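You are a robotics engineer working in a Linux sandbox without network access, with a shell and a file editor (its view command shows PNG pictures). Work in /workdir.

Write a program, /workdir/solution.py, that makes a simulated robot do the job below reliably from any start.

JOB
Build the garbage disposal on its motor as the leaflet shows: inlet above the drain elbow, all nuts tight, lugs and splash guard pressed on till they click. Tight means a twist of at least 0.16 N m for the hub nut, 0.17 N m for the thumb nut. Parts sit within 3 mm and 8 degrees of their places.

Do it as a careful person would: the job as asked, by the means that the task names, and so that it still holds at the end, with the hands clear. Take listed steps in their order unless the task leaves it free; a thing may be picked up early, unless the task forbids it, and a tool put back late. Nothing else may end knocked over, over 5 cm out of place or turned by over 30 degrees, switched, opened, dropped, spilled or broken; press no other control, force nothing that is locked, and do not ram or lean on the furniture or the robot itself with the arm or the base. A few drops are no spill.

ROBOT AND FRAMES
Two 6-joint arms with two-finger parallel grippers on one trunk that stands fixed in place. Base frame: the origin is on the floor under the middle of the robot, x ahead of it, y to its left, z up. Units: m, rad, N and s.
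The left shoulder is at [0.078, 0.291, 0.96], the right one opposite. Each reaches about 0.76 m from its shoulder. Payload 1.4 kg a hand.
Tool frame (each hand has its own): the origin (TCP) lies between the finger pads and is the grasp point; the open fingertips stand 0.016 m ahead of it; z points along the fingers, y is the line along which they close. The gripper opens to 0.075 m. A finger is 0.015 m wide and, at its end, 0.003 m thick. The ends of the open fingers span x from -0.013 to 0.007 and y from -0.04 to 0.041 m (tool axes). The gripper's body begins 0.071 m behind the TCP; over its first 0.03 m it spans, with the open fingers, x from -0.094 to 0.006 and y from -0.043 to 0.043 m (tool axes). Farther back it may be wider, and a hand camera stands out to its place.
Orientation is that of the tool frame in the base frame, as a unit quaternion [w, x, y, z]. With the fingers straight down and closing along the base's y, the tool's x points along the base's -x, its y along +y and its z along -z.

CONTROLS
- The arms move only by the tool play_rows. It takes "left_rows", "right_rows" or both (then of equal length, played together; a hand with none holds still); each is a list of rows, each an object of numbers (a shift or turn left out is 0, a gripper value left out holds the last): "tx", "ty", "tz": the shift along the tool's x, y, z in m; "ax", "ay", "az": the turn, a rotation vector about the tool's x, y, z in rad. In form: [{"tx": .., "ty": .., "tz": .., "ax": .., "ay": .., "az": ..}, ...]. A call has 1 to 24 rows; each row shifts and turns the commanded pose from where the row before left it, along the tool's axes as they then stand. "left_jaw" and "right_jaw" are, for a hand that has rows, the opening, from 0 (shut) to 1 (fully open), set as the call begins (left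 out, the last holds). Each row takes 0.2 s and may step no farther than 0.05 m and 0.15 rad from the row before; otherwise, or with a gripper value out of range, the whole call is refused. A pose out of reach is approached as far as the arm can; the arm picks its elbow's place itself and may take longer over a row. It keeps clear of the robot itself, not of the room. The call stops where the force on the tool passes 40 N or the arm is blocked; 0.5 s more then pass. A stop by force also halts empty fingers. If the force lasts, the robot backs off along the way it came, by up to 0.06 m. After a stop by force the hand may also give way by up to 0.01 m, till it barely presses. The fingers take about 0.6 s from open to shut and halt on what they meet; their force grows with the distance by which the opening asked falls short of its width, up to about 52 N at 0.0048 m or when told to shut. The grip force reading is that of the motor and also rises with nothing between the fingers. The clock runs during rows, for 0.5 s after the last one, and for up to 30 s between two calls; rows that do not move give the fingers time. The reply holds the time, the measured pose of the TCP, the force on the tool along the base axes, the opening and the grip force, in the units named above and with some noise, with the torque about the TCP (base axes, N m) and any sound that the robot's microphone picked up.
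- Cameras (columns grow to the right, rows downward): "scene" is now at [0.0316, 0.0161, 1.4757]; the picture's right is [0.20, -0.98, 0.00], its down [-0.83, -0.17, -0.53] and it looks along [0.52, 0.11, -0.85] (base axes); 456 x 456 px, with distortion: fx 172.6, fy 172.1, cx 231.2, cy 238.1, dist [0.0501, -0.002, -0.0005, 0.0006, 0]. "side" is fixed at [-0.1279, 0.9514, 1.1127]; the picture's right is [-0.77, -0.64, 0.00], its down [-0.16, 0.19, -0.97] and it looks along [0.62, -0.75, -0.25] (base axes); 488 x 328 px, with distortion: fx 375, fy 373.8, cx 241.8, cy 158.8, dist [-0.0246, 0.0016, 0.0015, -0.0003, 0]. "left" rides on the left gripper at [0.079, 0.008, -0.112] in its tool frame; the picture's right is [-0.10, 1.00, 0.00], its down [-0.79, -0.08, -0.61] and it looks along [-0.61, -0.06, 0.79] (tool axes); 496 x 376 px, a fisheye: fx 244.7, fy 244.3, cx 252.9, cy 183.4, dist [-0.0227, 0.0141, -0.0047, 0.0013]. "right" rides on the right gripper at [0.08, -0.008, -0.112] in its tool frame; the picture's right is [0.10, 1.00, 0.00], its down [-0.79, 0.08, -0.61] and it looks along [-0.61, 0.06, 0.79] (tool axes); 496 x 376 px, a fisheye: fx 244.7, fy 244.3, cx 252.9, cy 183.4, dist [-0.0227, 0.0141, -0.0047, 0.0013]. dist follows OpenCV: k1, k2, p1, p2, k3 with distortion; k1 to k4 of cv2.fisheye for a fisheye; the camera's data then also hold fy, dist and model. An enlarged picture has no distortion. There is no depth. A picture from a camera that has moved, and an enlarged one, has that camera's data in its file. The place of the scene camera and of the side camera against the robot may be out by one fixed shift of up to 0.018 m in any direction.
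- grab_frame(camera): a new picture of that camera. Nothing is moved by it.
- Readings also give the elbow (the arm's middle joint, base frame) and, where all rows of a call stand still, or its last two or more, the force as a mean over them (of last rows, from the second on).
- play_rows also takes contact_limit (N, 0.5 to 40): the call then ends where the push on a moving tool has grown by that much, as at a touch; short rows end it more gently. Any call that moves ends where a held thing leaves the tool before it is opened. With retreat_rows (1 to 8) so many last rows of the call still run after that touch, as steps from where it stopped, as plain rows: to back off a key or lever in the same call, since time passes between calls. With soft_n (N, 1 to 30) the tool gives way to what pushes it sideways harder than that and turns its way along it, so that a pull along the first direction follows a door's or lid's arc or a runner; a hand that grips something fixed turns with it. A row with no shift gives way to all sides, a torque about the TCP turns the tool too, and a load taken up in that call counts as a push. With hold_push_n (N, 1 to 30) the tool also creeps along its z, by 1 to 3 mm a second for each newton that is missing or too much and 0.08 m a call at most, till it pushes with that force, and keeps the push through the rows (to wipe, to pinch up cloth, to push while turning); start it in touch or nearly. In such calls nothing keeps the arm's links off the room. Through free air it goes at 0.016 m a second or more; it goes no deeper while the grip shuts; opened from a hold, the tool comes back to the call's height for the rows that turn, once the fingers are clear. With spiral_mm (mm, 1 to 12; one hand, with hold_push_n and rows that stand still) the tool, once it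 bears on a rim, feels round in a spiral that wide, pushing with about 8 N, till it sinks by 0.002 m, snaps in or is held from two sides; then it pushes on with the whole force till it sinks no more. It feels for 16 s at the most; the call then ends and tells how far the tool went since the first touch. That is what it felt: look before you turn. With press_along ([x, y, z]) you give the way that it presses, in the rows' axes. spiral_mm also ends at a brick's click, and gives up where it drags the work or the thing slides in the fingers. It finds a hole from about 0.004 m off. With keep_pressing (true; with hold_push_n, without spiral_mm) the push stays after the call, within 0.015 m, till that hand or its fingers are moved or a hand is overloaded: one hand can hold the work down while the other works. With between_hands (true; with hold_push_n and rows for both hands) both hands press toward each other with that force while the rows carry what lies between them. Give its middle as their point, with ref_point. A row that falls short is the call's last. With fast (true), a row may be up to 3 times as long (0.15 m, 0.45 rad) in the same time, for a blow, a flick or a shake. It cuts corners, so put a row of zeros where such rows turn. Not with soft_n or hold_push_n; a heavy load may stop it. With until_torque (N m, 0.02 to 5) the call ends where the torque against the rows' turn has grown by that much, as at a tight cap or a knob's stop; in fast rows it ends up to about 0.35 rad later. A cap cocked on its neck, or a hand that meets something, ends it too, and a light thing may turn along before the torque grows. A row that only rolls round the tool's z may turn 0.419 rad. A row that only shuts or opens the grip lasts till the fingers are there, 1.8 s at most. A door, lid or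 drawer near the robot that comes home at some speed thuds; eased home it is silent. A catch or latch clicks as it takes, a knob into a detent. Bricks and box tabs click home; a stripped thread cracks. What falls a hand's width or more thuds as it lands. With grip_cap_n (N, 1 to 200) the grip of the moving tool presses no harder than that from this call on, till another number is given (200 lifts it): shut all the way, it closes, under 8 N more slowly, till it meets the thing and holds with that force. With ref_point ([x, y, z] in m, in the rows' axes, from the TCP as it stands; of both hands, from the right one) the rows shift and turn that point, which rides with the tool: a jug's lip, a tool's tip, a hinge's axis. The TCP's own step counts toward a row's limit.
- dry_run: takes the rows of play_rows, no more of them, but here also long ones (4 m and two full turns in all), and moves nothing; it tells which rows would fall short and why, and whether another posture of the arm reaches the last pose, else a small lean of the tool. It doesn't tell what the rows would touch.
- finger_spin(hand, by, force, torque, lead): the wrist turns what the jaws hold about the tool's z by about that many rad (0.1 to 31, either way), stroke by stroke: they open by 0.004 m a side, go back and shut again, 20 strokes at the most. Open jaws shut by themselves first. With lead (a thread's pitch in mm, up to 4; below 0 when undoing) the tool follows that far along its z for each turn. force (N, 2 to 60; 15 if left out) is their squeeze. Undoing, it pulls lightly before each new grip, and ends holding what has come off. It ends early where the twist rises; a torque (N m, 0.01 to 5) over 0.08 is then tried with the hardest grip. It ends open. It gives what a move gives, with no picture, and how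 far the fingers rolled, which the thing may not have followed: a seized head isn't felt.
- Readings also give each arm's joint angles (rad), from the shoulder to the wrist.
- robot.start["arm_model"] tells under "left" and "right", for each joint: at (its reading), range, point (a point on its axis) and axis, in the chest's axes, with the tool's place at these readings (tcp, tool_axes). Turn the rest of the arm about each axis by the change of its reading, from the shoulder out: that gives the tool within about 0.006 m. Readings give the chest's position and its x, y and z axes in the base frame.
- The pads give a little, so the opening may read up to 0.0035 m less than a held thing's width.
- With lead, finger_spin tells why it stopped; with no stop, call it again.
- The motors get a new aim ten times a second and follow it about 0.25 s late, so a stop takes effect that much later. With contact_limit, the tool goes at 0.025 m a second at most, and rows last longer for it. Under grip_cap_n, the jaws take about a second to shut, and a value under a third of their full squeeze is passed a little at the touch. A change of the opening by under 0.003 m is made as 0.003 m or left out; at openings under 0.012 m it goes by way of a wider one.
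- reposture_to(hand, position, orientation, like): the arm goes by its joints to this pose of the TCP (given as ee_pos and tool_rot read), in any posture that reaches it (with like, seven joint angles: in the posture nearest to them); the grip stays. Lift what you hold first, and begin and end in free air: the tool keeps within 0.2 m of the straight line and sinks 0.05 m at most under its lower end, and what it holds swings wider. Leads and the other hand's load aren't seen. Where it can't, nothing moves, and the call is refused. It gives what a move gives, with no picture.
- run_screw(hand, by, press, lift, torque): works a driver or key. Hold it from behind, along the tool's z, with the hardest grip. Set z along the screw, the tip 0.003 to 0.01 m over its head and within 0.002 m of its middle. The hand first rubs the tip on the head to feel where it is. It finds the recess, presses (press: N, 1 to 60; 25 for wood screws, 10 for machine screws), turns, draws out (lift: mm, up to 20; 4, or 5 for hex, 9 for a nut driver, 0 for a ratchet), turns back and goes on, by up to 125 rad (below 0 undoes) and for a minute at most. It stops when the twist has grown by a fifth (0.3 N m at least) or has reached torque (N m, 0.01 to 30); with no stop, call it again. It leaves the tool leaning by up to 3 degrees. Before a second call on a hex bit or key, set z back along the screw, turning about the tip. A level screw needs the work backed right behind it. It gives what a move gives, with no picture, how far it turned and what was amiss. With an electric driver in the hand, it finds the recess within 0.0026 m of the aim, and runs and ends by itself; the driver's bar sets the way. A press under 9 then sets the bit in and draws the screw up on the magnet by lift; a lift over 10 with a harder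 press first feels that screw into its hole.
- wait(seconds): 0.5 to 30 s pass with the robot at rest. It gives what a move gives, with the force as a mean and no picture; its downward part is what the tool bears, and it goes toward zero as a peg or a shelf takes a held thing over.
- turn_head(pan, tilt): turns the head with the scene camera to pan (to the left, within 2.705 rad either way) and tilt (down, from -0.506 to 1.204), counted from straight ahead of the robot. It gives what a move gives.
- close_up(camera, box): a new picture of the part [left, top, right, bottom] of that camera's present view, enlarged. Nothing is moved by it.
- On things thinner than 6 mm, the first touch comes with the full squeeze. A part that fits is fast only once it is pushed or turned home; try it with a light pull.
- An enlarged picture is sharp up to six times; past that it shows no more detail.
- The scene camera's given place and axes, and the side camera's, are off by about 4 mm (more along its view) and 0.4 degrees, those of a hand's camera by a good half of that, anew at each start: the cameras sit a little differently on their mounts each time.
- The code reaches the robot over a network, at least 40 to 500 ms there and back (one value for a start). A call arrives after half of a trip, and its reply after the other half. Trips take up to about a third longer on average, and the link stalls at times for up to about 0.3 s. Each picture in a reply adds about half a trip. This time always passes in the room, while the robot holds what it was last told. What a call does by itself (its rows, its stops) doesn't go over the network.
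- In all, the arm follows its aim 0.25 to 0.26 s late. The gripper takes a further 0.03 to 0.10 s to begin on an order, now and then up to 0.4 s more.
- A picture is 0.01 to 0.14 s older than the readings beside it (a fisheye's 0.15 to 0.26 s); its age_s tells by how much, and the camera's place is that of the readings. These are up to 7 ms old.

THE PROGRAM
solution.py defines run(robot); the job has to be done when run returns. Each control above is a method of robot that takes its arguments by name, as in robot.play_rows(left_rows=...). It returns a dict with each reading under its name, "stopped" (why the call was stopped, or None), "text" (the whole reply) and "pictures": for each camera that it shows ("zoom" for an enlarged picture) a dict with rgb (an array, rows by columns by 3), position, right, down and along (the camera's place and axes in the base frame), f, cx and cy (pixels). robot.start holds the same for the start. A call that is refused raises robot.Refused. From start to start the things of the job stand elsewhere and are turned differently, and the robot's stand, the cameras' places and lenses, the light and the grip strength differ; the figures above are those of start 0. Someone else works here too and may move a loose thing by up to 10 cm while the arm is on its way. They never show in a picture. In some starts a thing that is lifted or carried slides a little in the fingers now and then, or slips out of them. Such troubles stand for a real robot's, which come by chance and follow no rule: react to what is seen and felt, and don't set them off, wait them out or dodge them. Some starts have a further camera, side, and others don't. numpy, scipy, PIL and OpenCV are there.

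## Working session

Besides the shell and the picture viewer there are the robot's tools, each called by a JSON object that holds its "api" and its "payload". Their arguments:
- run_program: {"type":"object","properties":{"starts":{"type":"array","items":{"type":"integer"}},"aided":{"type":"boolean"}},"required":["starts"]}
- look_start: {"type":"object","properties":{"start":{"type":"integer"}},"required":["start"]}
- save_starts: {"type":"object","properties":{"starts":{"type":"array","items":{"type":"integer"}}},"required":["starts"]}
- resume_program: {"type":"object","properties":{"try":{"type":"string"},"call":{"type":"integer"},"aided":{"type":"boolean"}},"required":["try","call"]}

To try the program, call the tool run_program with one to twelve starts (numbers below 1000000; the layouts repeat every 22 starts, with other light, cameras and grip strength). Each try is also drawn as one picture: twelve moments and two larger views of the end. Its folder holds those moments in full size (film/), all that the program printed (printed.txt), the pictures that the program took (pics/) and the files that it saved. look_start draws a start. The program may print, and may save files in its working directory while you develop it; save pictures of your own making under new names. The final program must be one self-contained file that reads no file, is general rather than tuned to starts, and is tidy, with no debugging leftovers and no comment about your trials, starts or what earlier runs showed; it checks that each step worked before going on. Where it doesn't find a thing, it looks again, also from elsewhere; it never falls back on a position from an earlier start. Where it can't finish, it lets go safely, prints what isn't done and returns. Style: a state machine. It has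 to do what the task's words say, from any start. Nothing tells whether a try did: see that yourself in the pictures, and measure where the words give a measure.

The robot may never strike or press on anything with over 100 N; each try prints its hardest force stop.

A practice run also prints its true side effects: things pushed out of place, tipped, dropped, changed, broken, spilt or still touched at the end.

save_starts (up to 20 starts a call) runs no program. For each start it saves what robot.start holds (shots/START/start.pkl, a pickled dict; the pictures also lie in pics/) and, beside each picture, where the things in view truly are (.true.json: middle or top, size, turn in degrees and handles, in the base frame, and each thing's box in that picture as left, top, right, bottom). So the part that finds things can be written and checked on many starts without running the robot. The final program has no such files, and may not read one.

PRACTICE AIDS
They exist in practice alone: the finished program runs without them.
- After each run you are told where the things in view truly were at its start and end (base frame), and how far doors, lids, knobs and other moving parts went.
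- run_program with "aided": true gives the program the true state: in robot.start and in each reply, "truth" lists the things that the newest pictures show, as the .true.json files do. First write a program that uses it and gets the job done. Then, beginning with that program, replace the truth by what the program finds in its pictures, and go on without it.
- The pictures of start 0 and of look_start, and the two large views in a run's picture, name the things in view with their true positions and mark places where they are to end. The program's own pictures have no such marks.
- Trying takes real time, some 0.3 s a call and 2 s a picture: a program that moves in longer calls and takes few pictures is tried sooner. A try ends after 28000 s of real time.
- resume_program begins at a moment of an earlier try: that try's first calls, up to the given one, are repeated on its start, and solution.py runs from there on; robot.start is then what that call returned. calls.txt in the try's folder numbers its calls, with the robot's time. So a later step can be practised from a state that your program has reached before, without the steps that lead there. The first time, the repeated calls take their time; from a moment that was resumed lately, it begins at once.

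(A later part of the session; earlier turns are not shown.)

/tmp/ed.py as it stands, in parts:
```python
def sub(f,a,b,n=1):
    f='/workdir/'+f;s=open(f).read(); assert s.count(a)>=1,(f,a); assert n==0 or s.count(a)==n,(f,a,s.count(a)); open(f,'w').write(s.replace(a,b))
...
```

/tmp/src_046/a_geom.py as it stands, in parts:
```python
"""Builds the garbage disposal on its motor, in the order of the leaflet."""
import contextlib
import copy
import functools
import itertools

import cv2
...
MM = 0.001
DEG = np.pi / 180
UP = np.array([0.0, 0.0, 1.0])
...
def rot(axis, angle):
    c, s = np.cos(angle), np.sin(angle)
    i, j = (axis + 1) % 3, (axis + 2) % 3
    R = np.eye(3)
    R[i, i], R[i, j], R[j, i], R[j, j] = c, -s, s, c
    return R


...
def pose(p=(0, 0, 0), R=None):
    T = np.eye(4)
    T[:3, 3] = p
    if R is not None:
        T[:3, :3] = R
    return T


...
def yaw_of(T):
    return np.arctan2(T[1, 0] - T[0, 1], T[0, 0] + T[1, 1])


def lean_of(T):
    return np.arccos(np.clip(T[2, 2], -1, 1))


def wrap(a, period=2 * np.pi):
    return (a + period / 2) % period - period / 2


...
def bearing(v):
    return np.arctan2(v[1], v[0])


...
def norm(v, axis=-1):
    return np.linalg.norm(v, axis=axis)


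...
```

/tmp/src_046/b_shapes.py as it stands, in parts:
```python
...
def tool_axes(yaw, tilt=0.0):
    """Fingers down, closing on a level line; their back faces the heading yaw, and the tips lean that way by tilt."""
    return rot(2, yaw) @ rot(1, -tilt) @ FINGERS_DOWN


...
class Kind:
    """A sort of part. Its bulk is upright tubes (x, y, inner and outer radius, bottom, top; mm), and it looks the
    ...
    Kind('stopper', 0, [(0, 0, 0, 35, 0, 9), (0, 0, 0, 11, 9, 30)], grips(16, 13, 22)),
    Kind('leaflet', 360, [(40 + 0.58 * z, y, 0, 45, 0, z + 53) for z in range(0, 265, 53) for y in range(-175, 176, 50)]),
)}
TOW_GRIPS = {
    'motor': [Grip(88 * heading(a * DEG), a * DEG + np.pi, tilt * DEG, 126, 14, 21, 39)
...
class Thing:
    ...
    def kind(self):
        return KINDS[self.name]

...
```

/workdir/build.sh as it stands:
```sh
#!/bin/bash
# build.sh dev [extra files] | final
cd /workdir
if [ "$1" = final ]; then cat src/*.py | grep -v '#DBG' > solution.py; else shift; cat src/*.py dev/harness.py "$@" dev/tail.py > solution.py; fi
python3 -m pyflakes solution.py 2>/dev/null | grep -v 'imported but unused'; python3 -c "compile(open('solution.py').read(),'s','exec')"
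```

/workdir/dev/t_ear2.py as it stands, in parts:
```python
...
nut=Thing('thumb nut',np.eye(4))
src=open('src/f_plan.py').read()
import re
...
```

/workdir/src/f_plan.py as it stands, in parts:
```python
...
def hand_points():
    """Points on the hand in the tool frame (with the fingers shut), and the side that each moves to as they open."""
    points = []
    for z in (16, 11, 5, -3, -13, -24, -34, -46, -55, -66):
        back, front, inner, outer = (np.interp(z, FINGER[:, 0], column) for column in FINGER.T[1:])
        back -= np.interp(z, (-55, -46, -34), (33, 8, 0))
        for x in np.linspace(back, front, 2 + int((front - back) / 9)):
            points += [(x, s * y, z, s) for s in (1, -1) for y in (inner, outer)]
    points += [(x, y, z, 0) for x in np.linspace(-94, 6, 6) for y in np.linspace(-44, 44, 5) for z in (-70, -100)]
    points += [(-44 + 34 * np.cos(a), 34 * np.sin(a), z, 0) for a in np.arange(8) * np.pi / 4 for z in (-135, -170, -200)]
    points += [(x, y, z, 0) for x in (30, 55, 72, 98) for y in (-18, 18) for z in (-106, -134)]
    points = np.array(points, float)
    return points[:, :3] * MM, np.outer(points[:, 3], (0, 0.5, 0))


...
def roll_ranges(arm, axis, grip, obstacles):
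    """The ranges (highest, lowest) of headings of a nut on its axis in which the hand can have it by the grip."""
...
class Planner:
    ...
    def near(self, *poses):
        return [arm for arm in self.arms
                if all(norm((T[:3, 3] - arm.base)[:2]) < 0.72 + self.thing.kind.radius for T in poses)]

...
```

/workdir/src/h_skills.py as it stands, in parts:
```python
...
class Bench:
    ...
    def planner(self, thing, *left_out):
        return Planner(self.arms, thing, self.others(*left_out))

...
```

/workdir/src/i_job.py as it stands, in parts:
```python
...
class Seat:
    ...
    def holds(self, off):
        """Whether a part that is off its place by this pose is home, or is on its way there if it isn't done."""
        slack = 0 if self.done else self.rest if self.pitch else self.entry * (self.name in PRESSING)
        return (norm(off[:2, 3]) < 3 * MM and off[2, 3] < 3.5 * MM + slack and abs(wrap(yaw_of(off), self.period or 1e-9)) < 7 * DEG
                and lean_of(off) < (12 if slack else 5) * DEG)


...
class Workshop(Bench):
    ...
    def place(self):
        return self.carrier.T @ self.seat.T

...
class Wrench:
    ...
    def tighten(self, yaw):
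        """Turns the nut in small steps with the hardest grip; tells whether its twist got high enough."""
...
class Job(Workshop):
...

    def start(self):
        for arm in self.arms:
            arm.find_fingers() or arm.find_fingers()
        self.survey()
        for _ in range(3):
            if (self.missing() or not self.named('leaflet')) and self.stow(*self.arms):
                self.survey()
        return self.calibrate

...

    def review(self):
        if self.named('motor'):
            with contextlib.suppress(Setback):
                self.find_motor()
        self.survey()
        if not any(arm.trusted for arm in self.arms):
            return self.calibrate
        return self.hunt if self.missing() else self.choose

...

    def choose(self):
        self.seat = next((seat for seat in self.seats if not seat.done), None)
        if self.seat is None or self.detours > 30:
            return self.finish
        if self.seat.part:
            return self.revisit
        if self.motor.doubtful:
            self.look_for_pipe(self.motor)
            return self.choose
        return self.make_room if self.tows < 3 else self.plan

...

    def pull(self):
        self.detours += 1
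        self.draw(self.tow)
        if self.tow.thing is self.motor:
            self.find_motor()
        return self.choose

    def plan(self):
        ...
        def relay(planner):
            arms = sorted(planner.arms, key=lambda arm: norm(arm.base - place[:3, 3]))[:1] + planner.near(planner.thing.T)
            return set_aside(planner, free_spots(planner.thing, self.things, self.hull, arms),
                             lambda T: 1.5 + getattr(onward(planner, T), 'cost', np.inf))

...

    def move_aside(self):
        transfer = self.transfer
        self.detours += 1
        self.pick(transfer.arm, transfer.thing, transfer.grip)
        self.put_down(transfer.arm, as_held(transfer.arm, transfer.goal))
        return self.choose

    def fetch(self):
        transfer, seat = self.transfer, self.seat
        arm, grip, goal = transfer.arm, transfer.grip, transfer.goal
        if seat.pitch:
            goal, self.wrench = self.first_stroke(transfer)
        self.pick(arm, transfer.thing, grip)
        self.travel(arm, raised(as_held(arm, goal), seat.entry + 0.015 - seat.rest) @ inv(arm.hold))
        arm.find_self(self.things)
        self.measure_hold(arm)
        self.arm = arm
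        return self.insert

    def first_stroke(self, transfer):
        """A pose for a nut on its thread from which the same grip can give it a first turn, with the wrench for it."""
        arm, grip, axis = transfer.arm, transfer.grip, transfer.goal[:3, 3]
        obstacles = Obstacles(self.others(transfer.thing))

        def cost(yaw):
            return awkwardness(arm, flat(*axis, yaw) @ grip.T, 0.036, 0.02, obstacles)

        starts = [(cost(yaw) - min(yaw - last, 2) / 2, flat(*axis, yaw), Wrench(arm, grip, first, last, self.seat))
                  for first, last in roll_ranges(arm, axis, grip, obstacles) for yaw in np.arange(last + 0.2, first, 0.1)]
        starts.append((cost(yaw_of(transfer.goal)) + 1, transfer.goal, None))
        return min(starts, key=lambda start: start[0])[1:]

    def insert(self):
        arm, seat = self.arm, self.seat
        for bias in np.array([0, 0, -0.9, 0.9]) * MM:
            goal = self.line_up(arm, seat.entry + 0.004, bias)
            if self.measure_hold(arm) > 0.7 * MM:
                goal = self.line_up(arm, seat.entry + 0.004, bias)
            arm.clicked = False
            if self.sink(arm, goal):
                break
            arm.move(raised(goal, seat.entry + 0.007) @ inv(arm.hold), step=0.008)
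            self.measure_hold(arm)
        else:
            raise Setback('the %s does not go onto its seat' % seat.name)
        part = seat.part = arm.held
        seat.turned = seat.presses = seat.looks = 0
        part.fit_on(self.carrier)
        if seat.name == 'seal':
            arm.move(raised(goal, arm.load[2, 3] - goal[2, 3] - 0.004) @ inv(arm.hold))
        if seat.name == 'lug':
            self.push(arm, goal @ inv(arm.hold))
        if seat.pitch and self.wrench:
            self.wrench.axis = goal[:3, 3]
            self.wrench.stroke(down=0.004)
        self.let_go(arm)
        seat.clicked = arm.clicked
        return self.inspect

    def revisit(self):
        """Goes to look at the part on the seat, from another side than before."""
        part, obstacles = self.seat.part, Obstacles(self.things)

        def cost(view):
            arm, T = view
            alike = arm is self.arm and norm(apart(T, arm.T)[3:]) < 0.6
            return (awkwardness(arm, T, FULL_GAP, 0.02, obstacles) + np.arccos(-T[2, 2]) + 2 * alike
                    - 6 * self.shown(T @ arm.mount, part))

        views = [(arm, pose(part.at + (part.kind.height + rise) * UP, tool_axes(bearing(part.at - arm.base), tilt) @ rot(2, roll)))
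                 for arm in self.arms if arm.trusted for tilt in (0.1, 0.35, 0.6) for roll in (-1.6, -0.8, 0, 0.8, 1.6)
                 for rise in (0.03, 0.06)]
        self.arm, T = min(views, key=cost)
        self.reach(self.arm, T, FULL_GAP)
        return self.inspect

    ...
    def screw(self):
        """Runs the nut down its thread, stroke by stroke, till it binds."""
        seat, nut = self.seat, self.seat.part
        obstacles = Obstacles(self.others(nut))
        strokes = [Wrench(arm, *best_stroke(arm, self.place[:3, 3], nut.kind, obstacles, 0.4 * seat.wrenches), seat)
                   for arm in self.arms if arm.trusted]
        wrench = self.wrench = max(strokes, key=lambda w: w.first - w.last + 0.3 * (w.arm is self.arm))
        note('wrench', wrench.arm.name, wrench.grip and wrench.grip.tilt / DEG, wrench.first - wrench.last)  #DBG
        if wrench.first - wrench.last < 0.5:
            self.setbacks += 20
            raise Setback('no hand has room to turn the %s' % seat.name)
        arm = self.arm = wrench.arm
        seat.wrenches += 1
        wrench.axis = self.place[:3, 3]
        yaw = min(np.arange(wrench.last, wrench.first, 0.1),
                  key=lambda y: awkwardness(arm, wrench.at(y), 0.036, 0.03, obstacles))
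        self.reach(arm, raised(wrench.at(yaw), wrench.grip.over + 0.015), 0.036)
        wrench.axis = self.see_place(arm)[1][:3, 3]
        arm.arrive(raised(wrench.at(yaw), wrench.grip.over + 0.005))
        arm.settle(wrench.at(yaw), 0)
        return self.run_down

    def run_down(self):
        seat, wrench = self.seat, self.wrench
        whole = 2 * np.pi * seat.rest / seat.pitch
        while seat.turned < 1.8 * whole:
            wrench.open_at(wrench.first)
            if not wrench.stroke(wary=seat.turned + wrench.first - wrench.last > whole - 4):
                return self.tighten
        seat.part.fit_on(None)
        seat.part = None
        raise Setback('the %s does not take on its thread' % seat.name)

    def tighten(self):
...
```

```bash
cd /workdir && python3 - <<'E'
exec(open('/tmp/ed.py').read())
sub('src/a_geom.py','"""Builds the garbage disposal on its motor, in the order of the leaflet."""','''"""Builds the garbage disposal on its motor, in the order of the leaflet.

The parts are found by fitting their shapes to the edges in the cameras' pictures. The motor is drawn into easy reach
if need be. Each part is then fetched, lined up over its seat by the hand's camera, lowered, looked at, and pressed or
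screwed home. The class Job at the end holds the states; what comes before it are the means that they use.
"""''')
sub('src/b_shapes.py',"""    Kind('leaflet', 360, [(40 + 0.58 * z, y, 0, 45, 0, z + 53) for z in range(0, 265, 53) for y in range(-175, 176, 50)]),
""","""    Kind('leaflet', 360, [(40 + 0.58 * z, y, 0, 45, 0, z + 53)
                          for z in range(0, 265, 53) for y in range(-175, 176, 50)]),
""")
sub('src/f_plan.py',"""    points += [(-44 + 34 * np.cos(a), 34 * np.sin(a), z, 0) for a in np.arange(8) * np.pi / 4 for z in (-135, -170, -200)]
""","""    points += [(-44 + 34 * np.cos(a), 34 * np.sin(a), z, 0)
               for a in np.arange(8) * np.pi / 4 for z in (-135, -170, -200)]
""")
f='src/i_job.py'
sub(f,"""        return (norm(off[:2, 3]) < 3 * MM and off[2, 3] < 3.5 * MM + slack and abs(wrap(yaw_of(off), self.period or 1e-9)) < 7 * DEG
                and lean_of(off) < (12 if slack else 5) * DEG)
""","""        return (norm(off[:2, 3]) < 3 * MM and off[2, 3] < 3.5 * MM + slack
                and abs(wrap(yaw_of(off), self.period or 1e-9)) < 7 * DEG and lean_of(off) < (12 if slack else 5) * DEG)
""")
sub(f,"""            arms = sorted(planner.arms, key=lambda arm: norm(arm.base - place[:3, 3]))[:1] + planner.near(planner.thing.T)
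""","""            arms = [min(planner.arms, key=lambda arm: norm(arm.base - place[:3, 3])), *planner.near(planner.thing.T)]
""")
sub(f,"""                  for first, last in roll_ranges(arm, axis, grip, obstacles) for yaw in np.arange(last + 0.2, first, 0.1)]
""","""                  for first, last in roll_ranges(arm, axis, grip, obstacles)
                  for yaw in np.arange(last + 0.2, first, 0.1)]
""")
sub(f,"""        views = [(arm, pose(part.at + (part.kind.height + rise) * UP, tool_axes(bearing(part.at - arm.base), tilt) @ rot(2, roll)))
                 for arm in self.arms if arm.trusted for tilt in (0.1, 0.35, 0.6) for roll in (-1.6, -0.8, 0, 0.8, 1.6)
                 for rise in (0.03, 0.06)]
""","""        top = part.at + part.kind.height * UP
        views = [(arm, pose(top + rise * UP, tool_axes(bearing(top - arm.base), tilt) @ rot(2, roll)))
                 for arm in self.arms if arm.trusted for tilt in (0.1, 0.35, 0.6) for roll in (-1.6, -0.8, 0, 0.8, 1.6)
                 for rise in (0.03, 0.06)]
""")
sub(f,"""        seat, wrench = self.seat, self.wrench
        period = seat.part.kind.period
        yaw = wrench.yaw + period * np.floor((min(wrench.first, (wrench.first + wrench.last) / 2 + 0.9) - wrench.yaw) / period)
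        if not wrench.tighten(yaw):
""","""        \"\"\"Takes a new grip on the bound nut, with room to turn, and twists it tight.\"\"\"
        seat, wrench = self.seat, self.wrench
        room = min(wrench.first, (wrench.first + wrench.last) / 2 + 0.9) - wrench.yaw
        if not wrench.tighten(wrench.yaw + room - room % seat.part.kind.period):
""")
sub(f,'''        """Runs the nut down its thread, stroke by stroke, till it binds."""
        seat, nut =''','''        """Brings the hand that can turn the nut farthest in one stroke round it."""
        seat, nut =''')
sub(f,'''    def run_down(self):
''','''    def run_down(self):
        """Runs the nut down its thread, stroke by stroke, till it binds."""
''')
sub(f,'''    def start(self):
''','''    def start(self):
        """Measures how the hands' cameras sit, and seeks the parts with the scene camera."""
''')
sub(f,'''    def review(self):
''','''    def review(self):
        """Looks over the table anew."""
''')
sub(f,'''    def choose(self):
''','''    def choose(self):
        """Takes up the first step of the leaflet that is not done."""
''')
sub(f,'''    def pull(self):
''','''    def pull(self):
        """Draws the motor, or a part that lies out of reach, nearer."""
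''')
sub(f,'''    def move_aside(self):
''','''    def move_aside(self):
        """Sets a part on a free place of the table."""
''')
sub(f,'''    def fetch(self):
''','''    def fetch(self):
        """Takes the part and brings it over its seat."""
''')
sub(f,'''    def insert(self):
''','''    def insert(self):
        """Lines the part up, lowers it onto its seat and lets it go; a lug is pushed on, a nut given a first turn."""
''')
E
sed -n '/^class Job/,/    def start/p' src/i_job.py; cat dev/harness.py | head -120; cat dev/tail.py
```

```text
class Job(Workshop):
    """Each state is a method that gives the next one. A setback in any of them leads to recover."""

    def __init__(self, robot):
        super().__init__(robot)
        self.faults = (Setback, robot.Refused, ValueError, IndexError, cv2.error)
        self.transfer = self.tow = self.arm = self.wrench = self.lost = None
        self.setbacks = self.detours = self.tows = 0

    def run(self, state):
        while state:
            checkpoint(self, state)  #DBG
            try:
                state = state()
            except self.faults as fault:
                print('Setback: %s.' % fault)
                note('SETBACK', fault); isinstance(fault, Setback) or note('CRASH', traceback.format_exc()[-700:])  #DBG
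                self.lost, self.setbacks = getattr(fault, 'thing', None), self.setbacks + 1
                state = self.recover if self.setbacks < 20 else self.finish

    def start(self):


# ================================================================ development harness
import pickle, json, os, sys, time, glob, traceback
np.set_printoptions(precision=2, suppress=True, linewidth=200)
CFG = json.load(open('/workdir/dev/cfg.json'))
LOG = open('log.txt', 'w', buffering=1)
CLOCK = {'t': 0.0, 'n': 0, 'real': time.time(), 'truth': None}
def _fmt(x):
    if isinstance(x, np.ndarray) and x.shape == (6,): return '[' + ' '.join('%.1f' % v for v in x[:3] * 1e3) + ' | ' + ' '.join('%.1f' % v for v in x[3:] / DEG) + ']'
    if isinstance(x, np.ndarray) and x.shape == (4, 4): return '(%.1f %.1f %.1f y%.0f l%.1f)' % (*(x[:3, 3] * 1e3), yaw_of(x) / DEG, lean_of(x) / DEG)
    if isinstance(x, np.ndarray) and x.ndim == 1 and len(x) <= 3: return '[' + ' '.join('%.1f' % v for v in x * 1e3) + ']'
    if isinstance(x, tuple): return ' '.join(map(_fmt, x))
    if isinstance(x, (float, np.floating)): return '%.3g' % x
    return str(x)
def note(*a): print('%d %.0f' % (CLOCK['n'], CLOCK['t']), *map(_fmt, a), file=LOG)
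def shot(view, items, tag, others=()):
    if CFG.get('fake'): return
    im = (255 * (view.rgb[..., ::-1] / 255.) ** .6).astype(np.uint8)
    for n, (m, T) in enumerate(items):
        try: X = outline(view, m, T, [it for j, it in enumerate(items) if j != n] + list(others), 250)[0]
        except Exception: continue
        for u in view.project(apply(T, X)):
            cv2.circle(im, (int(round(u[0] * 16)), int(round(u[1] * 16))), 11, [(0, 0, 255), (0, 200, 0), (255, 255, 0), (255, 0, 255)][n % 4], -1, cv2.LINE_AA, 4)
    os.makedirs('ov', exist_ok=True)
    cv2.imwrite('ov/%04d_%s.jpg' % (CLOCK['n'], tag.replace(' ', '')), im)
    if CFG.get('keep'): pickle.dump(dict(rgb=view.rgb, T=view.T, f=view.f, c=view.c, items=[T for m, T in items], tag=tag, truth=CLOCK['truth'], others=[(next((k for k, v in MESHES.items() if v is m), 'palm' if m is PALM else 'platform' if m is PLATFORM_SOLID[0] else float(2 * (m.ends[0, 0, 1] - .0039))), T) for m, T in others]), open('ov/%04d_%s.pkl' % (CLOCK['n'], tag.replace(' ', '')), 'wb'))
class Spy:
    def __init__(s, robot): s.robot = robot; s.start = robot.start; s.Refused = robot.Refused; CLOCK['t'] = robot.start['t']; CLOCK['truth'] = robot.start.get('truth'); s.calls = open('spy.txt', 'w', buffering=1)
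    def __getattr__(s, name):
        def call(**kw):
            r = getattr(s.robot, name)(**kw); CLOCK['n'] += 1; CLOCK['t'] = r.get('t', CLOCK['t'])
            if r.get('truth'): CLOCK['truth'] = r['truth']
            print(CLOCK['n'], name, {k: (len(v) if k.endswith('rows') else v) for k, v in kw.items()}, '\n   ', r['text'].replace('\n', '; '), file=s.calls)
            if r.get('stopped'): note('STOPPED', r['stopped'][:160])
            return r
        return call
KIND = {'disposal motor': 'motor', 'shaft seal': 'seal', 'chamber gasket': 'gasket', 'disposal hopper': 'hopper', 'disposal stopper': 'stopper', 'swivel lug': 'lug'}
def tkind(t): return KIND.get(t['name'], t['name'])
def tpose(t):
    k = tkind(t); y = np.radians(t['yaw']); o = np.array({'motor': (11, 0), 'hopper': (-13.5, 0), 'mounting ring': (0, -2.5)}.get(k, (0, 0)) + (0,)) * MM
    c = np.array(t['centre']) - rot(2, y) @ o
    return flat(c[0], c[1], t['foot_top_z'][0], y + (30 * DEG if k == 'mounting ring' else 0))
def truth_of(name): return [(t['centre'], t['foot_top_z'], t['yaw'], t['tilt']) for t in CLOCK['truth'] or [] if tkind(t) == name]
class _P(pickle.Pickler):
    def persistent_id(s, o):
        if isinstance(o, Spy): return ('robot',)
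        if isinstance(o, type) and o.__module__ == Arm.__module__: return ('cls', o.__name__)
        if isinstance(o, Kind): return ('kind', o.name)
def checkpoint(job, state):
    note('==', state.__name__, job.seat and job.seat.name, 'real %.0f cpu %.0f' % (time.time() - CLOCK['real'], time.process_time()))
    if CFG.get('fake'): return
    os.makedirs('ck', exist_ok=True)
    tr, job.faults = job.faults, None
    with open('ck/%04d_%s.pkl' % (CLOCK['n'], state.__name__), 'wb') as f: _P(f).dump((job, state.__name__))
    job.faults = tr
def restore(spy, src, n):
    CLOCK['n'] = n
    class U(pickle.Unpickler):
        def persistent_load(s, k): return spy if k[0] == 'robot' else KINDS[k[1]] if k[0] == 'kind' else globals()[k[1]]
    job, state = U(open(sorted(glob.glob('/workdir/runs/%s/ck/%04d_%s.pkl' % (src, n, CFG.get('state', '*'))), key=os.path.getmtime)[0], 'rb')).load()
    job.faults = (Setback, spy.Refused, ValueError, IndexError, cv2.error); job.lost = getattr(job, "lost", None)
    return job, state
def run(robot):
    spy = Spy(robot)
    if CFG.get('resume'): job, state = restore(spy, *CFG['resume'])
    else: job, state = Job(spy), 'start'
    if 'hook' in globals(): state = hook(job, state) or state
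    job.run(getattr(job, state))
_run = run
def run(robot):
    try: _run(robot)
    except SystemExit: pass
    except Exception: note('CRASH', ''.join(traceback.format_exc().splitlines(True)[-7:]))
```

```bash
cd /workdir && ls runs | grep -E '^0(3[2-9]|4)' | tr '\n' ' '; echo; cat dev/cfg.json; ./build.sh final && awk 'length>120' solution.py | wc -l; wc solution.py; grep -n "note(\|shot(\|checkpoint\|dbg" solution.py; ./build.sh dev && python3 dev/fake.py 12,18,0,4 | cut -c1-330
```

```text
032_start1 032_start14 032_start15 032_start3 033_start15 033_start3 034_start14 034_start2 035_start24 035_start28 035_start3 035_start39 036_start24 036_start28 037_start24 038_start24 038_start3 039_start25 039_start29 039_start33 039_start61 040_start0 041_start0 041_start10 041_start13 041_start4 042_start42 042_start43 042_start46 042_start50 043_start27 043_start38 043_start40 043_start41 044_start40 045_start40 046_start30 046_start31 046_start34 046_start35 
{"keep":1}
0
  2601  16500 124085 solution.py
12: t=997 cpu=23 tow left 126 (557.5 206.1 y98) (437.3 354.4 y61) [] | aside 3 | pulls 1 | wr l3.14 l3.5 l3.5 l2.4 | lh35 lh46 s34 | lift 5.5 | rev 0 | lug 5 left 0 5 True | mounting ring None right 15 4.2 False | splash guard None right 15 3.4 False | END [] ears 0.359 0.339 0.480
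18: t=961 cpu=27 tow right 126 (491 -149 y-90) (409.7 -183.8 y-98) [] | aside 3 | pulls 1 | wr r3.14 r3.5 r3.5 r3.5 | lh30 lh45 s37 | lift -1.6 | rev 0 | lug 5.92 right 15 5.9 True | lug 8.97 right 38 8.1 False | hopper None left 22 2.3 False | END [] ears 0.431 0.421 0.277
0: t=1037 cpu=23 tow left 126 (560 64 y-5) (387.3 106.9 y-17) [] | aside 5 | pulls 1 | wr l3.14 l3.5 l3.5 l3.3 | lh21 l39 lh36 s35 | lift 2 | rev 0 | hopper 11.1 left 50 2.5 False | END [] ears 0.419 0.293 0.453
4: t=1006 cpu=21 tow left 126 (588.8 71 y-94) (346.9 148 y-148) [] | aside 2 | pulls 1 | wr l3.14 l3.5 l3.5 l3.5 | lh41 lh20 l48 s48 | lift 3.4 | rev 0 | END [] ears 0.382 0.382 0.232
```

{"api": "run_program", "payload": {"starts": [62,56,44,48], "aided": true}}

```text
start 62: the program ran to its end; ended at 1430 s after 830 calls; force stops 0; side effects: none; picture: runs/047_start62/film.png
truly, at the start (base frame, m): disposal motor middle [0.491, -0.16, 0.823], turned -90.0 degrees; shaft seal middle [0.324, -0.052, 0.745], turned -116.0 degrees; turntable middle [0.505, -0.358, 0.748], turned 91.0 degrees; grind ring middle [0.302, 0.057, 0.756], turned -2.0 degrees; chamber gasket middle [0.314, 0.244, 0.744], turned -48.0 degrees; disposal hopper middle [0.614, 0.17, 0.782], turned 142.0 degrees; mounting ring middle [0.539, -0.521, 0.748], turned 177.0 degrees; disposal stopper middle [0.316, -0.253, 0.755], turned -70.0 degrees; swivel lug middle [0.453, 0.061, 0.745], turned 12.0 degrees; swivel lug middle [0.656, -0.158, 0.745], turned -118.0 degrees; hub nut middle [0.308, -0.549, 0.746], turned -175.0 degrees; thumb nut middle [0.311, -0.416, 0.754], turned 64.0 degrees; thumb nut middle [0.397, -0.011, 0.754], turned -164.0 degrees; thumb nut middle [0.279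, -0.481, 0.754], turned 39.0 degrees; splash guard middle [0.406, -0.497, 0.75], turned -87.0 degrees
truly, at the end (base frame, m): disposal motor middle [0.465, -0.17, 0.823], turned -93.0 degrees; shaft seal middle [0.466, -0.159, 0.871], turned -132.0 degrees; turntable middle [0.466, -0.159, 0.884], turned 26.0 degrees; grind ring middle [0.467, -0.16, 0.882], turned -48.0 degrees; chamber gasket middle [0.467, -0.161, 0.884], turned -113.0 degrees; disposal hopper middle [0.466, -0.148, 0.931], turned -93.0 degrees; mounting ring middle [0.463, -0.158, 0.959], turned -123.0 degrees; disposal stopper middle [0.466, -0.159, 0.977], turned -1.0 degrees; swivel lug middle [0.496, -0.144, 0.886], turned 25.0 degrees; swivel lug middle [0.437, -0.173, 0.886], turned -151.0 degrees; hub nut middle [0.466, -0.159, 0.898], turned -119.0 degrees; thumb nut middle [0.382, -0.202, 0.909], turned 74.0 degrees; thumb nut middle [0.545, -0.21, 0.909], turned 175.0 degrees; thumb nut middle [0.47, -0.065, 0.909], turned 61.0 degrees; splash guard middle [0.465, -0.159, 0.969], turned -28.0 degrees
Setback: the turntable is not where it was.
Setback: the lug is not where it was.
The disposal is built.

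start 56: the program ran to its end; ended at 1336 s after 780 calls; force stops 0; side effects: none; picture: runs/047_start56/film.png
truly, at the start (base frame, m): disposal motor middle [0.556, 0.217, 0.823], turned 98.0 degrees; shaft seal middle [0.35, 0.239, 0.745], turned -21.0 degrees; turntable middle [0.607, 0.008, 0.748], turned 20.0 degrees; grind ring middle [0.347, 0.424, 0.756], turned 103.0 degrees; chamber gasket middle [0.344, 0.652, 0.744], turned -53.0 degrees; disposal hopper middle [0.585, 0.535, 0.782], turned 141.0 degrees; mounting ring middle [0.614, -0.218, 0.748], turned -114.0 degrees; disposal stopper middle [0.472, -0.046, 0.755], turned 89.0 degrees; swivel lug middle [0.428, 0.029, 0.745], turned -95.0 degrees; swivel lug middle [0.408, 0.135, 0.745], turned 91.0 degrees; hub nut middle [0.357, 0.177, 0.746], turned -42.0 degrees; thumb nut middle [0.41, 0.189, 0.754], turned 94.0 degrees; thumb nut middle [0.383, -0.03, 0.754], turned 179.0 degrees; thumb nut middle [0.318, -0.006, 0.754], turned -115.0 degrees; splash guard middle [0.451, -0.287, 0.75], turned 160.0 degrees
truly, at the end (base frame, m): disposal motor middle [0.38, 0.379, 0.823], turned 70.0 degrees; shaft seal middle [0.377, 0.369, 0.871], turned -55.0 degrees; turntable middle [0.377, 0.369, 0.884], turned 23.0 degrees; grind ring middle [0.377, 0.369, 0.882], turned 100.0 degrees; chamber gasket middle [0.377, 0.369, 0.884], turned -90.0 degrees; disposal hopper middle [0.373, 0.357, 0.931], turned 70.0 degrees; mounting ring middle [0.374, 0.368, 0.959], turned -80.0 degrees; disposal stopper middle [0.377, 0.368, 0.977], turned 143.0 degrees; swivel lug middle [0.407, 0.382, 0.886], turned 24.0 degrees; swivel lug middle [0.346, 0.356, 0.886], turned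 -157.0 degrees; hub nut middle [0.376, 0.369, 0.898], turned -6.0 degrees; thumb nut middle [0.344, 0.281, 0.909], turned 143.0 degrees; thumb nut middle [0.316, 0.441, 0.909], turned -147.0 degrees; thumb nut middle [0.469, 0.385, 0.909], turned -70.0 degrees; splash guard middle [0.377, 0.368, 0.969], turned -99.0 degrees
  return _methods._mean(a, axis=axis, dtype=dtype,
  ret = ret.dtype.type(ret / rcount)
  ret = _var(a, axis=axis, dtype=dtype, out=out, ddof=ddof,
  arrmean = um.true_divide(arrmean, div, out=arrmean,
  ret = ret.dtype.type(ret / rcount)
Setback: the seal sits badly.
Setback: the seal sits badly.
Setback: the hopper is not as handy as it seemed.
The disposal is built.

start 44: the program ran to its end; ended at 1243 s after 728 calls; force stops 0; side effects: none; picture: runs/047_start44/film.png
truly, at the start (base frame, m): disposal motor middle [0.571, 0.063, 0.823], turned -5.0 degrees; shaft seal middle [0.74, 0.196, 0.745], turned 79.0 degrees; turntable middle [0.643, -0.13, 0.748], turned -94.0 degrees; grind ring middle [0.398, 0.31, 0.756], turned -93.0 degrees; chamber gasket middle [0.389, 0.532, 0.744], turned 9.0 degrees; disposal hopper middle [0.709, 0.459, 0.782], turned 102.0 degrees; mounting ring middle [0.637, -0.305, 0.748], turned -105.0 degrees; disposal stopper middle [0.488, -0.331, 0.755], turned -65.0 degrees; swivel lug middle [0.409, 0.194, 0.745], turned -138.0 degrees; swivel lug middle [0.337, -0.058, 0.745], turned -13.0 degrees; hub nut middle [0.348, -0.183, 0.746], turned 44.0 degrees; thumb nut middle [0.362, -0.013, 0.754], turned -172.0 degrees; thumb nut middle [0.386, 0.093, 0.754], turned -165.0 degrees; thumb nut middle [0.359, 0.041, 0.754], turned 58.0 degrees; splash guard middle [0.485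, -0.174, 0.75], turned 101.0 degrees
truly, at the end (base frame, m): disposal motor middle [0.405, 0.105, 0.823], turned -17.0 degrees; shaft seal middle [0.394, 0.108, 0.871], turned 57.0 degrees; grind ring middle [0.395, 0.107, 0.882], turned -102.0 degrees; chamber gasket middle [0.395, 0.107, 0.884], turned -62.0 degrees; disposal hopper middle [0.384, 0.11, 0.931], turned -17.0 degrees; mounting ring middle [0.393, 0.106, 0.959], turned -47.0 degrees; disposal stopper middle [0.395, 0.107, 0.977], turned -8.0 degrees; swivel lug middle [0.376, 0.081, 0.886], turned -122.0 degrees; swivel lug middle [0.413, 0.136, 0.886], turned -123.0 degrees; hub nut middle [0.394, 0.108, 0.898], turned 75.0 degrees; thumb nut middle [0.463, 0.172, 0.909], turned 147.0 degrees; thumb nut middle [0.304, 0.135, 0.909], turned -134.0 degrees; thumb nut middle [0.415, 0.016, 0.909], turned 113.0 degrees; splash guard middle [0.394, 0.107, 0.969], turned 143.0 degrees
The disposal is built.

start 48: the program ran to its end; ended at 1476 s after 854 calls; force stops 0; side effects: none; picture: runs/047_start48/film.png
truly, at the start (base frame, m): disposal motor middle [0.588, 0.06, 0.823], turned -94.0 degrees; shaft seal middle [0.311, 0.293, 0.745], turned -173.0 degrees; turntable middle [0.612, -0.219, 0.748], turned -51.0 degrees; grind ring middle [0.326, 0.153, 0.756], turned 147.0 degrees; chamber gasket middle [0.393, 0.398, 0.744], turned 91.0 degrees; disposal hopper middle [0.683, 0.34, 0.782], turned 170.0 degrees; mounting ring middle [0.589, -0.469, 0.748], turned -17.0 degrees; disposal stopper middle [0.451, -0.16, 0.755], turned -44.0 degrees; swivel lug middle [0.428, 0.051, 0.745], turned -93.0 degrees; swivel lug middle [0.433, -0.26, 0.745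], turned 89.0 degrees; hub nut middle [0.368, -0.007, 0.746], turned -146.0 degrees; thumb nut middle [0.33, -0.107, 0.754], turned -112.0 degrees; thumb nut middle [0.427, -0.01, 0.754], turned 21.0 degrees; thumb nut middle [0.306, -0.014, 0.754], turned 147.0 degrees; splash guard middle [0.432, -0.373, 0.75], turned -168.0 degrees
truly, at the end (base frame, m): disposal motor middle [0.365, 0.122, 0.823], turned -147.0 degrees; shaft seal middle [0.374, 0.128, 0.871], turned 157.0 degrees; turntable middle [0.374, 0.128, 0.884], turned 44.0 degrees; grind ring middle [0.375, 0.129, 0.882], turned 157.0 degrees; chamber gasket middle [0.375, 0.128, 0.884], turned 47.0 degrees; disposal hopper middle [0.385, 0.134, 0.931], turned -148.0 degrees; mounting ring middle [0.377, 0.128, 0.959], turned 63.0 degrees; disposal stopper middle [0.376, 0.129, 0.977], turned -28.0 degrees; swivel lug middle [0.35, 0.105, 0.886], turned 44.0 degrees; swivel lug middle [0.398, 0.151, 0.886], turned 45.0 degrees; hub nut middle [0.374, 0.128, 0.898], turned -123.0 degrees; thumb nut middle [0.379, 0.035, 0.909], turned -94.0 degrees; thumb nut middle [0.291, 0.172, 0.909], turned -83.0 degrees; thumb nut middle [0.453, 0.179, 0.909], turned 147.0 degrees; splash guard middle [0.375, 0.128, 0.969], turned -86.0 degrees
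The disposal is built.
```

```bash
cd /workdir && ./dg.sh 047 | cut -c1-260; grep -h "  leg\|drawn\|tow " runs/047*/log.txt | cut -c1-130
```

```text
##### runs/047_start44
None : @0 start calibrate
seal : @31 move_aside move_aside move_aside move_aside pull self=0.52 s29 s16 m5
turntable : @149 s22 s0 m7
lug : @180 s1 <snap> m5 F(18/34.1) s1 <snap> m3 F(18/34.1)
hub nut : @240 s7 m5 screw wl3.14 tw(0.29,0.39,0.47)
grind ring : @309 s9 s-0 m6
gasket : @337 s16 m7
hopper : @367 move_aside RESTART s6 s-3 m7
thumb nut : @421 s7 m4 screw wl3.5 tw(0.29,0.37,0.43) assembly=0.48 s6 m3 assembly=0.51 screw wl3.5 tw(0.39,0.39,0.44) s6 m6 screw wl3.3 assembly=0.52 tw(0.31,0.37,0.43) assembly=0.54
mounting ring : @618 s12 s1 m4
splash guard : @647 s2 s1 m7 press <snap> F(22/33.5)
stopper : @691 s14 s12 s1 m7
None : @725 finish END []
##### runs/047_start48
None : @0 start calibrate hunt
seal : @135 move_aside move_aside pull s27 s17 m7 press press press
turntable : @249 s20 s-0 m6
lug : @279 s-0 <snap> m7 F(18/41.7) move_aside s1 <snap> m5 F(18/39.4)
hub nut : @364 s7 m5 screw wl3.14 tw(0.44,0.42,0.55)
grind ring : @437 s8 s-0 m5
gasket : @464 s18 m4
hopper : @488 move_aside s10 s-1 m7
thumb nut : @539 s8 s6 m4 screw wl3.5 tw(0.42,0.42,0.43) assembly=0.49 assembly=0.47 assembly=0.47 assembly=0.47 s9 s6 m4 screw wl3.5 tw(0.34,0.41,0.44) assembly=0.49 s6 m7 screw wl3.5 tw(0.39,0.39,0.45)
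mounting ring : @755 s10 s-0 m4
splash guard : @784 s5 s0 m6 press <snap> F(22/38.4)
stopper : @827 s12 s0 m4
None : @851 finish END []
##### runs/047_start56
None : @0 start calibrate
seal : @46 move_aside pull s28 s21 m4 revisit revisit !!the seal sits badly recover review s29 s19 m3 revisit revisit !!the seal sits badly recover review s28 s16 m4
turntable : @210 s18 s-0 m6
lug : @238 s-0 <snap> m3 F(22/46.7) s-0 <snap> m2 F(22/51.1)
hub nut : @292 s7 m3 screw wl3.14 tw(0.36,0.44,0.56)
grind ring : @357 s8 s-0 m6
gasket : @389 s15 m3
hopper : @411 move_aside !!the hopper is not as handy recover review s7 s-1 m4
thumb nut : @455 s5 m4 screw wl3.5 tw(0.38,0.38,0.43) s6 m2 assembly=0.52 screw wl3.5 tw(0.35,0.39,0.46) assembly=0.46 assembly=0.49 assembly=0.48 s8 m3 screw wl3.5 tw(0.4,0.42,0.45)
mounting ring : @649 move_aside self=0.00 s11 s-0 m4
splash guard : @694 move_aside self=0.00 s5 s1 m4 press <snap> F(22/47.7)
stopper : @751 s13 s1 m4
None : @777 finish END []
##### runs/047_start62
None : @0 start calibrate
seal : @41 pull s27 s15 m3
turntable : @82 self=0.37 sight=0.08 !!the turntable is not where it recover review hunt s19 s10 s0 m7
lug : @135 s-1 <snap> m3 F(22/23.6) sight=0.05 !!the lug is not where it recover review s4 s4 s5 s5 s8 s8 s0 m22 F(13/13) press <snap> F(22/39.3)
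hub nut : @269 s6 m7 screw wr3.14 tw(0.34,0.4,0.48)
grind ring : @344 s7 s0 m6
gasket : @373 s15 m5
hopper : @401 move_aside self=0.00 s4 s-1 m5
thumb nut : @452 s5 m3 screw wr1 assembly=0.49 tw(0.33,0.41,0.47) assembly=0.46 s4 m7 screw wr2.6 tw(0.36,0.39,0.45) assembly=0.49 s6 m7 screw wr3.5 tw(0.33,0.4,0.46)
mounting ring : @720 s15 s1 m5
splash guard : @747 s5 s1 m6 press <snap> F(22/25.8)
stopper : @788 s12 s11 s10 s6 s0 m9
None : @827 finish END []
31 48 tow left 126 (570.8 73.9 740.0 y-6 l0.0) (398.6 118.8 740.0 y-17 l0.0) ['lug', 'thumb nut', 'thumb nut', 'thumb nut']
49 81 tow left 126 (570.8 73.9 740.0 y-6 l0.0) (398.6 118.8 740.0 y-17 l0.0) ['lug', 'thumb nut', 'thumb nut']
65 105 tow left 126 (570.8 73.9 740.0 y-6 l0.0) (398.6 118.8 740.0 y-17 l0.0) ['lug', 'thumb nut']
81 132 tow left 126 (570.8 73.9 740.0 y-6 l0.0) (398.6 118.8 740.0 y-17 l0.0) ['lug']
97 153 tow left 126 (570.8 73.9 740.0 y-6 l0.0) (398.6 118.8 740.0 y-17 l0.0) []
104 165   leg [-5.6 2.1 0.0] 15 0.0391 [-1.0 -0.1 2.6 | 0.0 0.1 0.0] [3.3 -0.6 -14.7]
105 166   leg [-5.5 2.1 0.0] 15 0.0402 [13.8 -3.6 2.6 | -0.8 -2.5 0.9] [11.2 -4.8 -12.7]
106 168   leg [-7.3 2.6 0.0] 15 0.0475 [20.8 -4.1 2.3 | -0.9 -4.0 0.3] [13.7 -4.0 -13.3]
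107 169   leg [-10.0 3.1 0.0] 15 0.0478 [7.1 -0.8 2.4 | -0.2 -1.1 0.5] [17.9 -6.8 -12.2]
108 171   leg [-10.9 3.2 0.0] 15 0.0484 [2.6 -0.0 1.8 | -0.1 -0.3 0.6] [12.1 -2.5 -12.5]
109 172   leg [-11.2 3.2 0.0] 15 0.0519 [4.5 -1.3 2.0 | -0.2 -0.7 0.7] [20.2 -9.7 -13.3]
110 174   leg [-11.8 3.4 0.0] 15 0.0516 [0.3 -0.7 1.6 | -0.1 -0.2 0.7] [15.1 -7.4 -13.1]
111 175   leg [-11.9 3.5 0.0] 15 0.0504 [-1.0 0.1 1.4 | -0.0 0.5 0.5] [11.5 -3.7 -12.6]
112 176   leg [-11.7 3.5 0.0] 15 0.0508 [0.6 -0.5 1.3 | -0.0 0.2 0.3] [10.9 -2.7 -12.2]
113 177   leg [-11.8 3.5 0.0] 15 0.0519 [1.0 -1.3 1.0 | -0.2 0.1 0.3] [11.5 -3.3 -12.5]
113 177 drawn [1.0 -1.2 0.0 | 0.0 0.0 0.2] [11.5 -3.3 -12.5]
119 186 tow None None (405.1 117.8 740.0 y-17 l0.0) (405.1 117.8 740.0 y-17 l0.0) []
135 201 tow left 126 (583.8 67.2 740.0 y-94 l0.0) (368.6 131.3 740.0 y-147 l0.0) ['grind ring', 'lug']
154 233 tow left 126 (583.8 67.2 740.0 y-94 l0.0) (368.6 131.3 740.0 y-147 l0.0) ['lug']
173 265 tow left 126 (583.8 67.2 740.0 y-94 l0.0) (368.6 131.3 740.0 y-147 l0.0) []
180 280   leg [-5.0 3.4 0.0] 15 0.0578 [0.4 2.9 2.3 | 0.4 -0.2 0.0] [5.3 -3.0 -14.1]
181 281   leg [-5.0 3.0 0.0] 15 0.0534 [5.4 3.3 2.2 | 0.9 -1.4 1.0] [9.3 -5.3 -14.3]
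182 283   leg [-5.7 2.6 0.0] 15 0.0483 [9.0 4.7 1.8 | 0.7 -2.1 1.0] [10.2 -4.4 -14.4]
183 284   leg [-6.9 1.9 0.0] 15 0.0435 [11.7 4.0 1.3 | 0.6 -2.2 1.3] [11.2 -3.4 -10.8]
184 286   leg [-8.4 1.4 0.0] 15 0.0368 [5.6 2.7 1.4 | 0.3 -1.2 1.5] [8.1 0.1 -16.5]
185 287   leg [-9.1 1.1 0.0] 15 0.033 [4.6 0.5 1.4 | -0.2 -1.0 0.9] [14.6 -5.1 -16.6]
186 288   leg [-9.7 1.0 0.0] 15 0.0289 [1.4 -0.3 1.0 | -0.2 -0.8 0.7] [11.1 -4.6 -13.7]
187 290   leg [-9.9 1.0 0.0] 15 0.026 [2.2 -2.4 0.8 | -0.2 -0.5 0.6] [11.0 -4.1 -14.2]
188 291   leg [-10.2 1.4 0.0] 15 0.0217 [0.1 -2.3 0.8 | -0.3 -0.5 0.0] [11.6 -4.0 -14.4]
189 293   leg [-10.2 1.7 0.0] 15 0.0186 [0.0 -3.2 0.7 | -0.3 -0.3 0.1] [9.7 -4.3 -13.8]
190 294   leg [-10.2 2.1 0.0] 15 0.016 [0.2 -3.6 0.7 | -0.5 -0.5 -0.5] [9.6 -4.3 -14.0]
191 296   leg [-10.2 2.5 0.0] 15 0.0133 [-0.6 -4.2 0.7 | -0.4 -0.2 -0.3] [9.7 -6.3 -12.7]
192 297   leg [-10.2 3.1 0.0] 15 0.0114 [-1.1 -2.2 0.9 | -0.5 -0.4 -0.5] [9.9 -5.6 -13.9]
193 298   leg [-10.0 3.4 0.0] 15 0.0116 [0.4 -2.7 1.0 | -0.4 -0.2 -0.6] [9.7 -6.5 -13.2]
193 298 drawn [1.5 -6.1 0.0 | 0.0 0.0 -0.5] [9.7 -6.5 -13.2]
199 306 tow None None (370.6 126.0 740.0 y-147 l0.0) (370.6 126.0 740.0 y-147 l0.0) []
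46 62 tow left 126 (559.3 216.1 740.0 y98 l0.0) (375.5 387.0 740.0 y71 l0.0) ['grind ring']
67 99 tow left 126 (559.3 216.1 740.0 y98 l0.0) (375.5 387.0 740.0 y71 l0.0) []
76 117   leg [-3.7 4.7 0.0] 15 0.0397 [1.0 3.3 2.7 | 0.3 -0.3 0.4] [5.1 -3.2 -12.8]
77 118   leg [-3.8 4.3 0.0] 15 0.0386 [10.9 -3.7 2.6 | -0.6 -1.9 1.0] [6.1 -4.8 -15.1]
78 120   leg [-5.2 4.8 0.0] 15 0.0417 [16.7 -7.9 2.8 | -1.4 -3.0 0.6] [11.6 -6.1 -14.4]
79 122   leg [-7.4 5.8 0.0] 15 0.0425 [9.0 -2.8 2.6 | -0.5 -1.8 0.3] [7.1 -6.3 -13.9]
80 123   leg [-8.6 6.2 0.0] 15 0.0439 [4.6 -1.1 2.3 | -0.4 -1.1 0.1] [9.4 -5.1 -12.8]
81 125   leg [-9.2 6.3 0.0] 15 0.0464 [3.0 -2.6 2.3 | -0.4 -0.6 0.2] [3.9 -6.2 -13.0]
82 126   leg [-9.6 6.7 0.0] 15 0.0479 [2.2 -2.3 2.6 | -0.3 -0.3 -0.3] [10.4 -5.4 -10.8]
83 128   leg [-9.8 7.0 0.0] 15 0.0496 [1.5 -3.5 2.9 | -0.5 -0.3 -0.3] [12.9 -5.0 -11.9]
84 129   leg [-10.0 7.4 0.0] 15 0.0493 [0.1 -2.3 3.0 | -0.3 -0.0 -0.6] [9.2 -6.8 -13.6]
85 130   leg [-10.0 7.7 0.0] 15 0.0475 [-2.0 -1.5 3.2 | 0.2 0.5 -0.3] [8.6 -7.4 -12.9]
86 132   leg [-9.8 7.9 0.0] 15 0.044 [-3.7 1.0 3.4 | 0.3 0.6 -0.1] [8.5 -6.5 -10.6]
87 133   leg [-9.3 7.8 0.0] 15 0.0474 [0.7 -2.4 3.7 | -0.3 -0.1 -0.8] [9.0 -7.7 -10.2]
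88 134   leg [-9.4 8.1 0.0] 15 0.0465 [-1.0 -0.4 3.9 | -0.2 -0.2 -0.3] [10.1 -5.6 -11.2]
89 136   leg [-9.3 8.1 0.0] 15 0.0485 [-0.1 -1.0 3.8 | -0.1 0.1 -0.2] [9.1 -6.1 -12.5]
89 136 drawn [0.0 -1.3 0.0 | 0.0 0.0 -0.1] [9.1 -6.1 -12.5]
95 146 tow None None (378.9 379.7 740.0 y70 l0.0) (378.9 379.7 740.0 y70 l0.0) []
41 56 tow right 126 (490.8 -158.6 740.0 y-90 l0.0) (455.5 -175.3 740.0 y-94 l0.0) []
48 68   leg [-5.8 -1.6 0.0] 15 0.0249 [0.8 0.2 2.9 | 0.0 -0.0 0.0] [-0.8 0.8 -14.5]
49 69   leg [-5.9 -1.6 0.0] 15 0.0248 [16.3 6.6 3.3 | 1.1 -2.9 1.2] [11.0 3.2 -14.0]
50 71   leg [-8.0 -2.5 0.0] 15 0.0338 [17.6 7.5 2.6 | 1.6 -3.4 1.0] [13.0 4.8 -14.2]
51 72   leg [-10.3 -3.5 0.0] 15 0.0456 [13.3 6.7 2.6 | 1.3 -2.9 0.8] [13.3 4.0 -14.7]
52 73   leg [-12.0 -4.3 0.0] 15 0.0542 [8.6 5.0 2.3 | 1.1 -2.0 0.8] [13.9 6.6 -14.1]
53 74   leg [-13.1 -5.0 0.0] 15 0.0608 [5.9 4.6 2.2 | 0.8 -1.4 0.7] [7.4 5.0 -13.8]
53 74 drawn [7.1 10.0 0.0 | 0.0 0.0 0.8] [7.4 5.0 -13.8]
59 84 tow None None (465.3 -168.8 740.0 y-92 l0.0) (465.3 -168.8 740.0 y-92 l0.0) []
```

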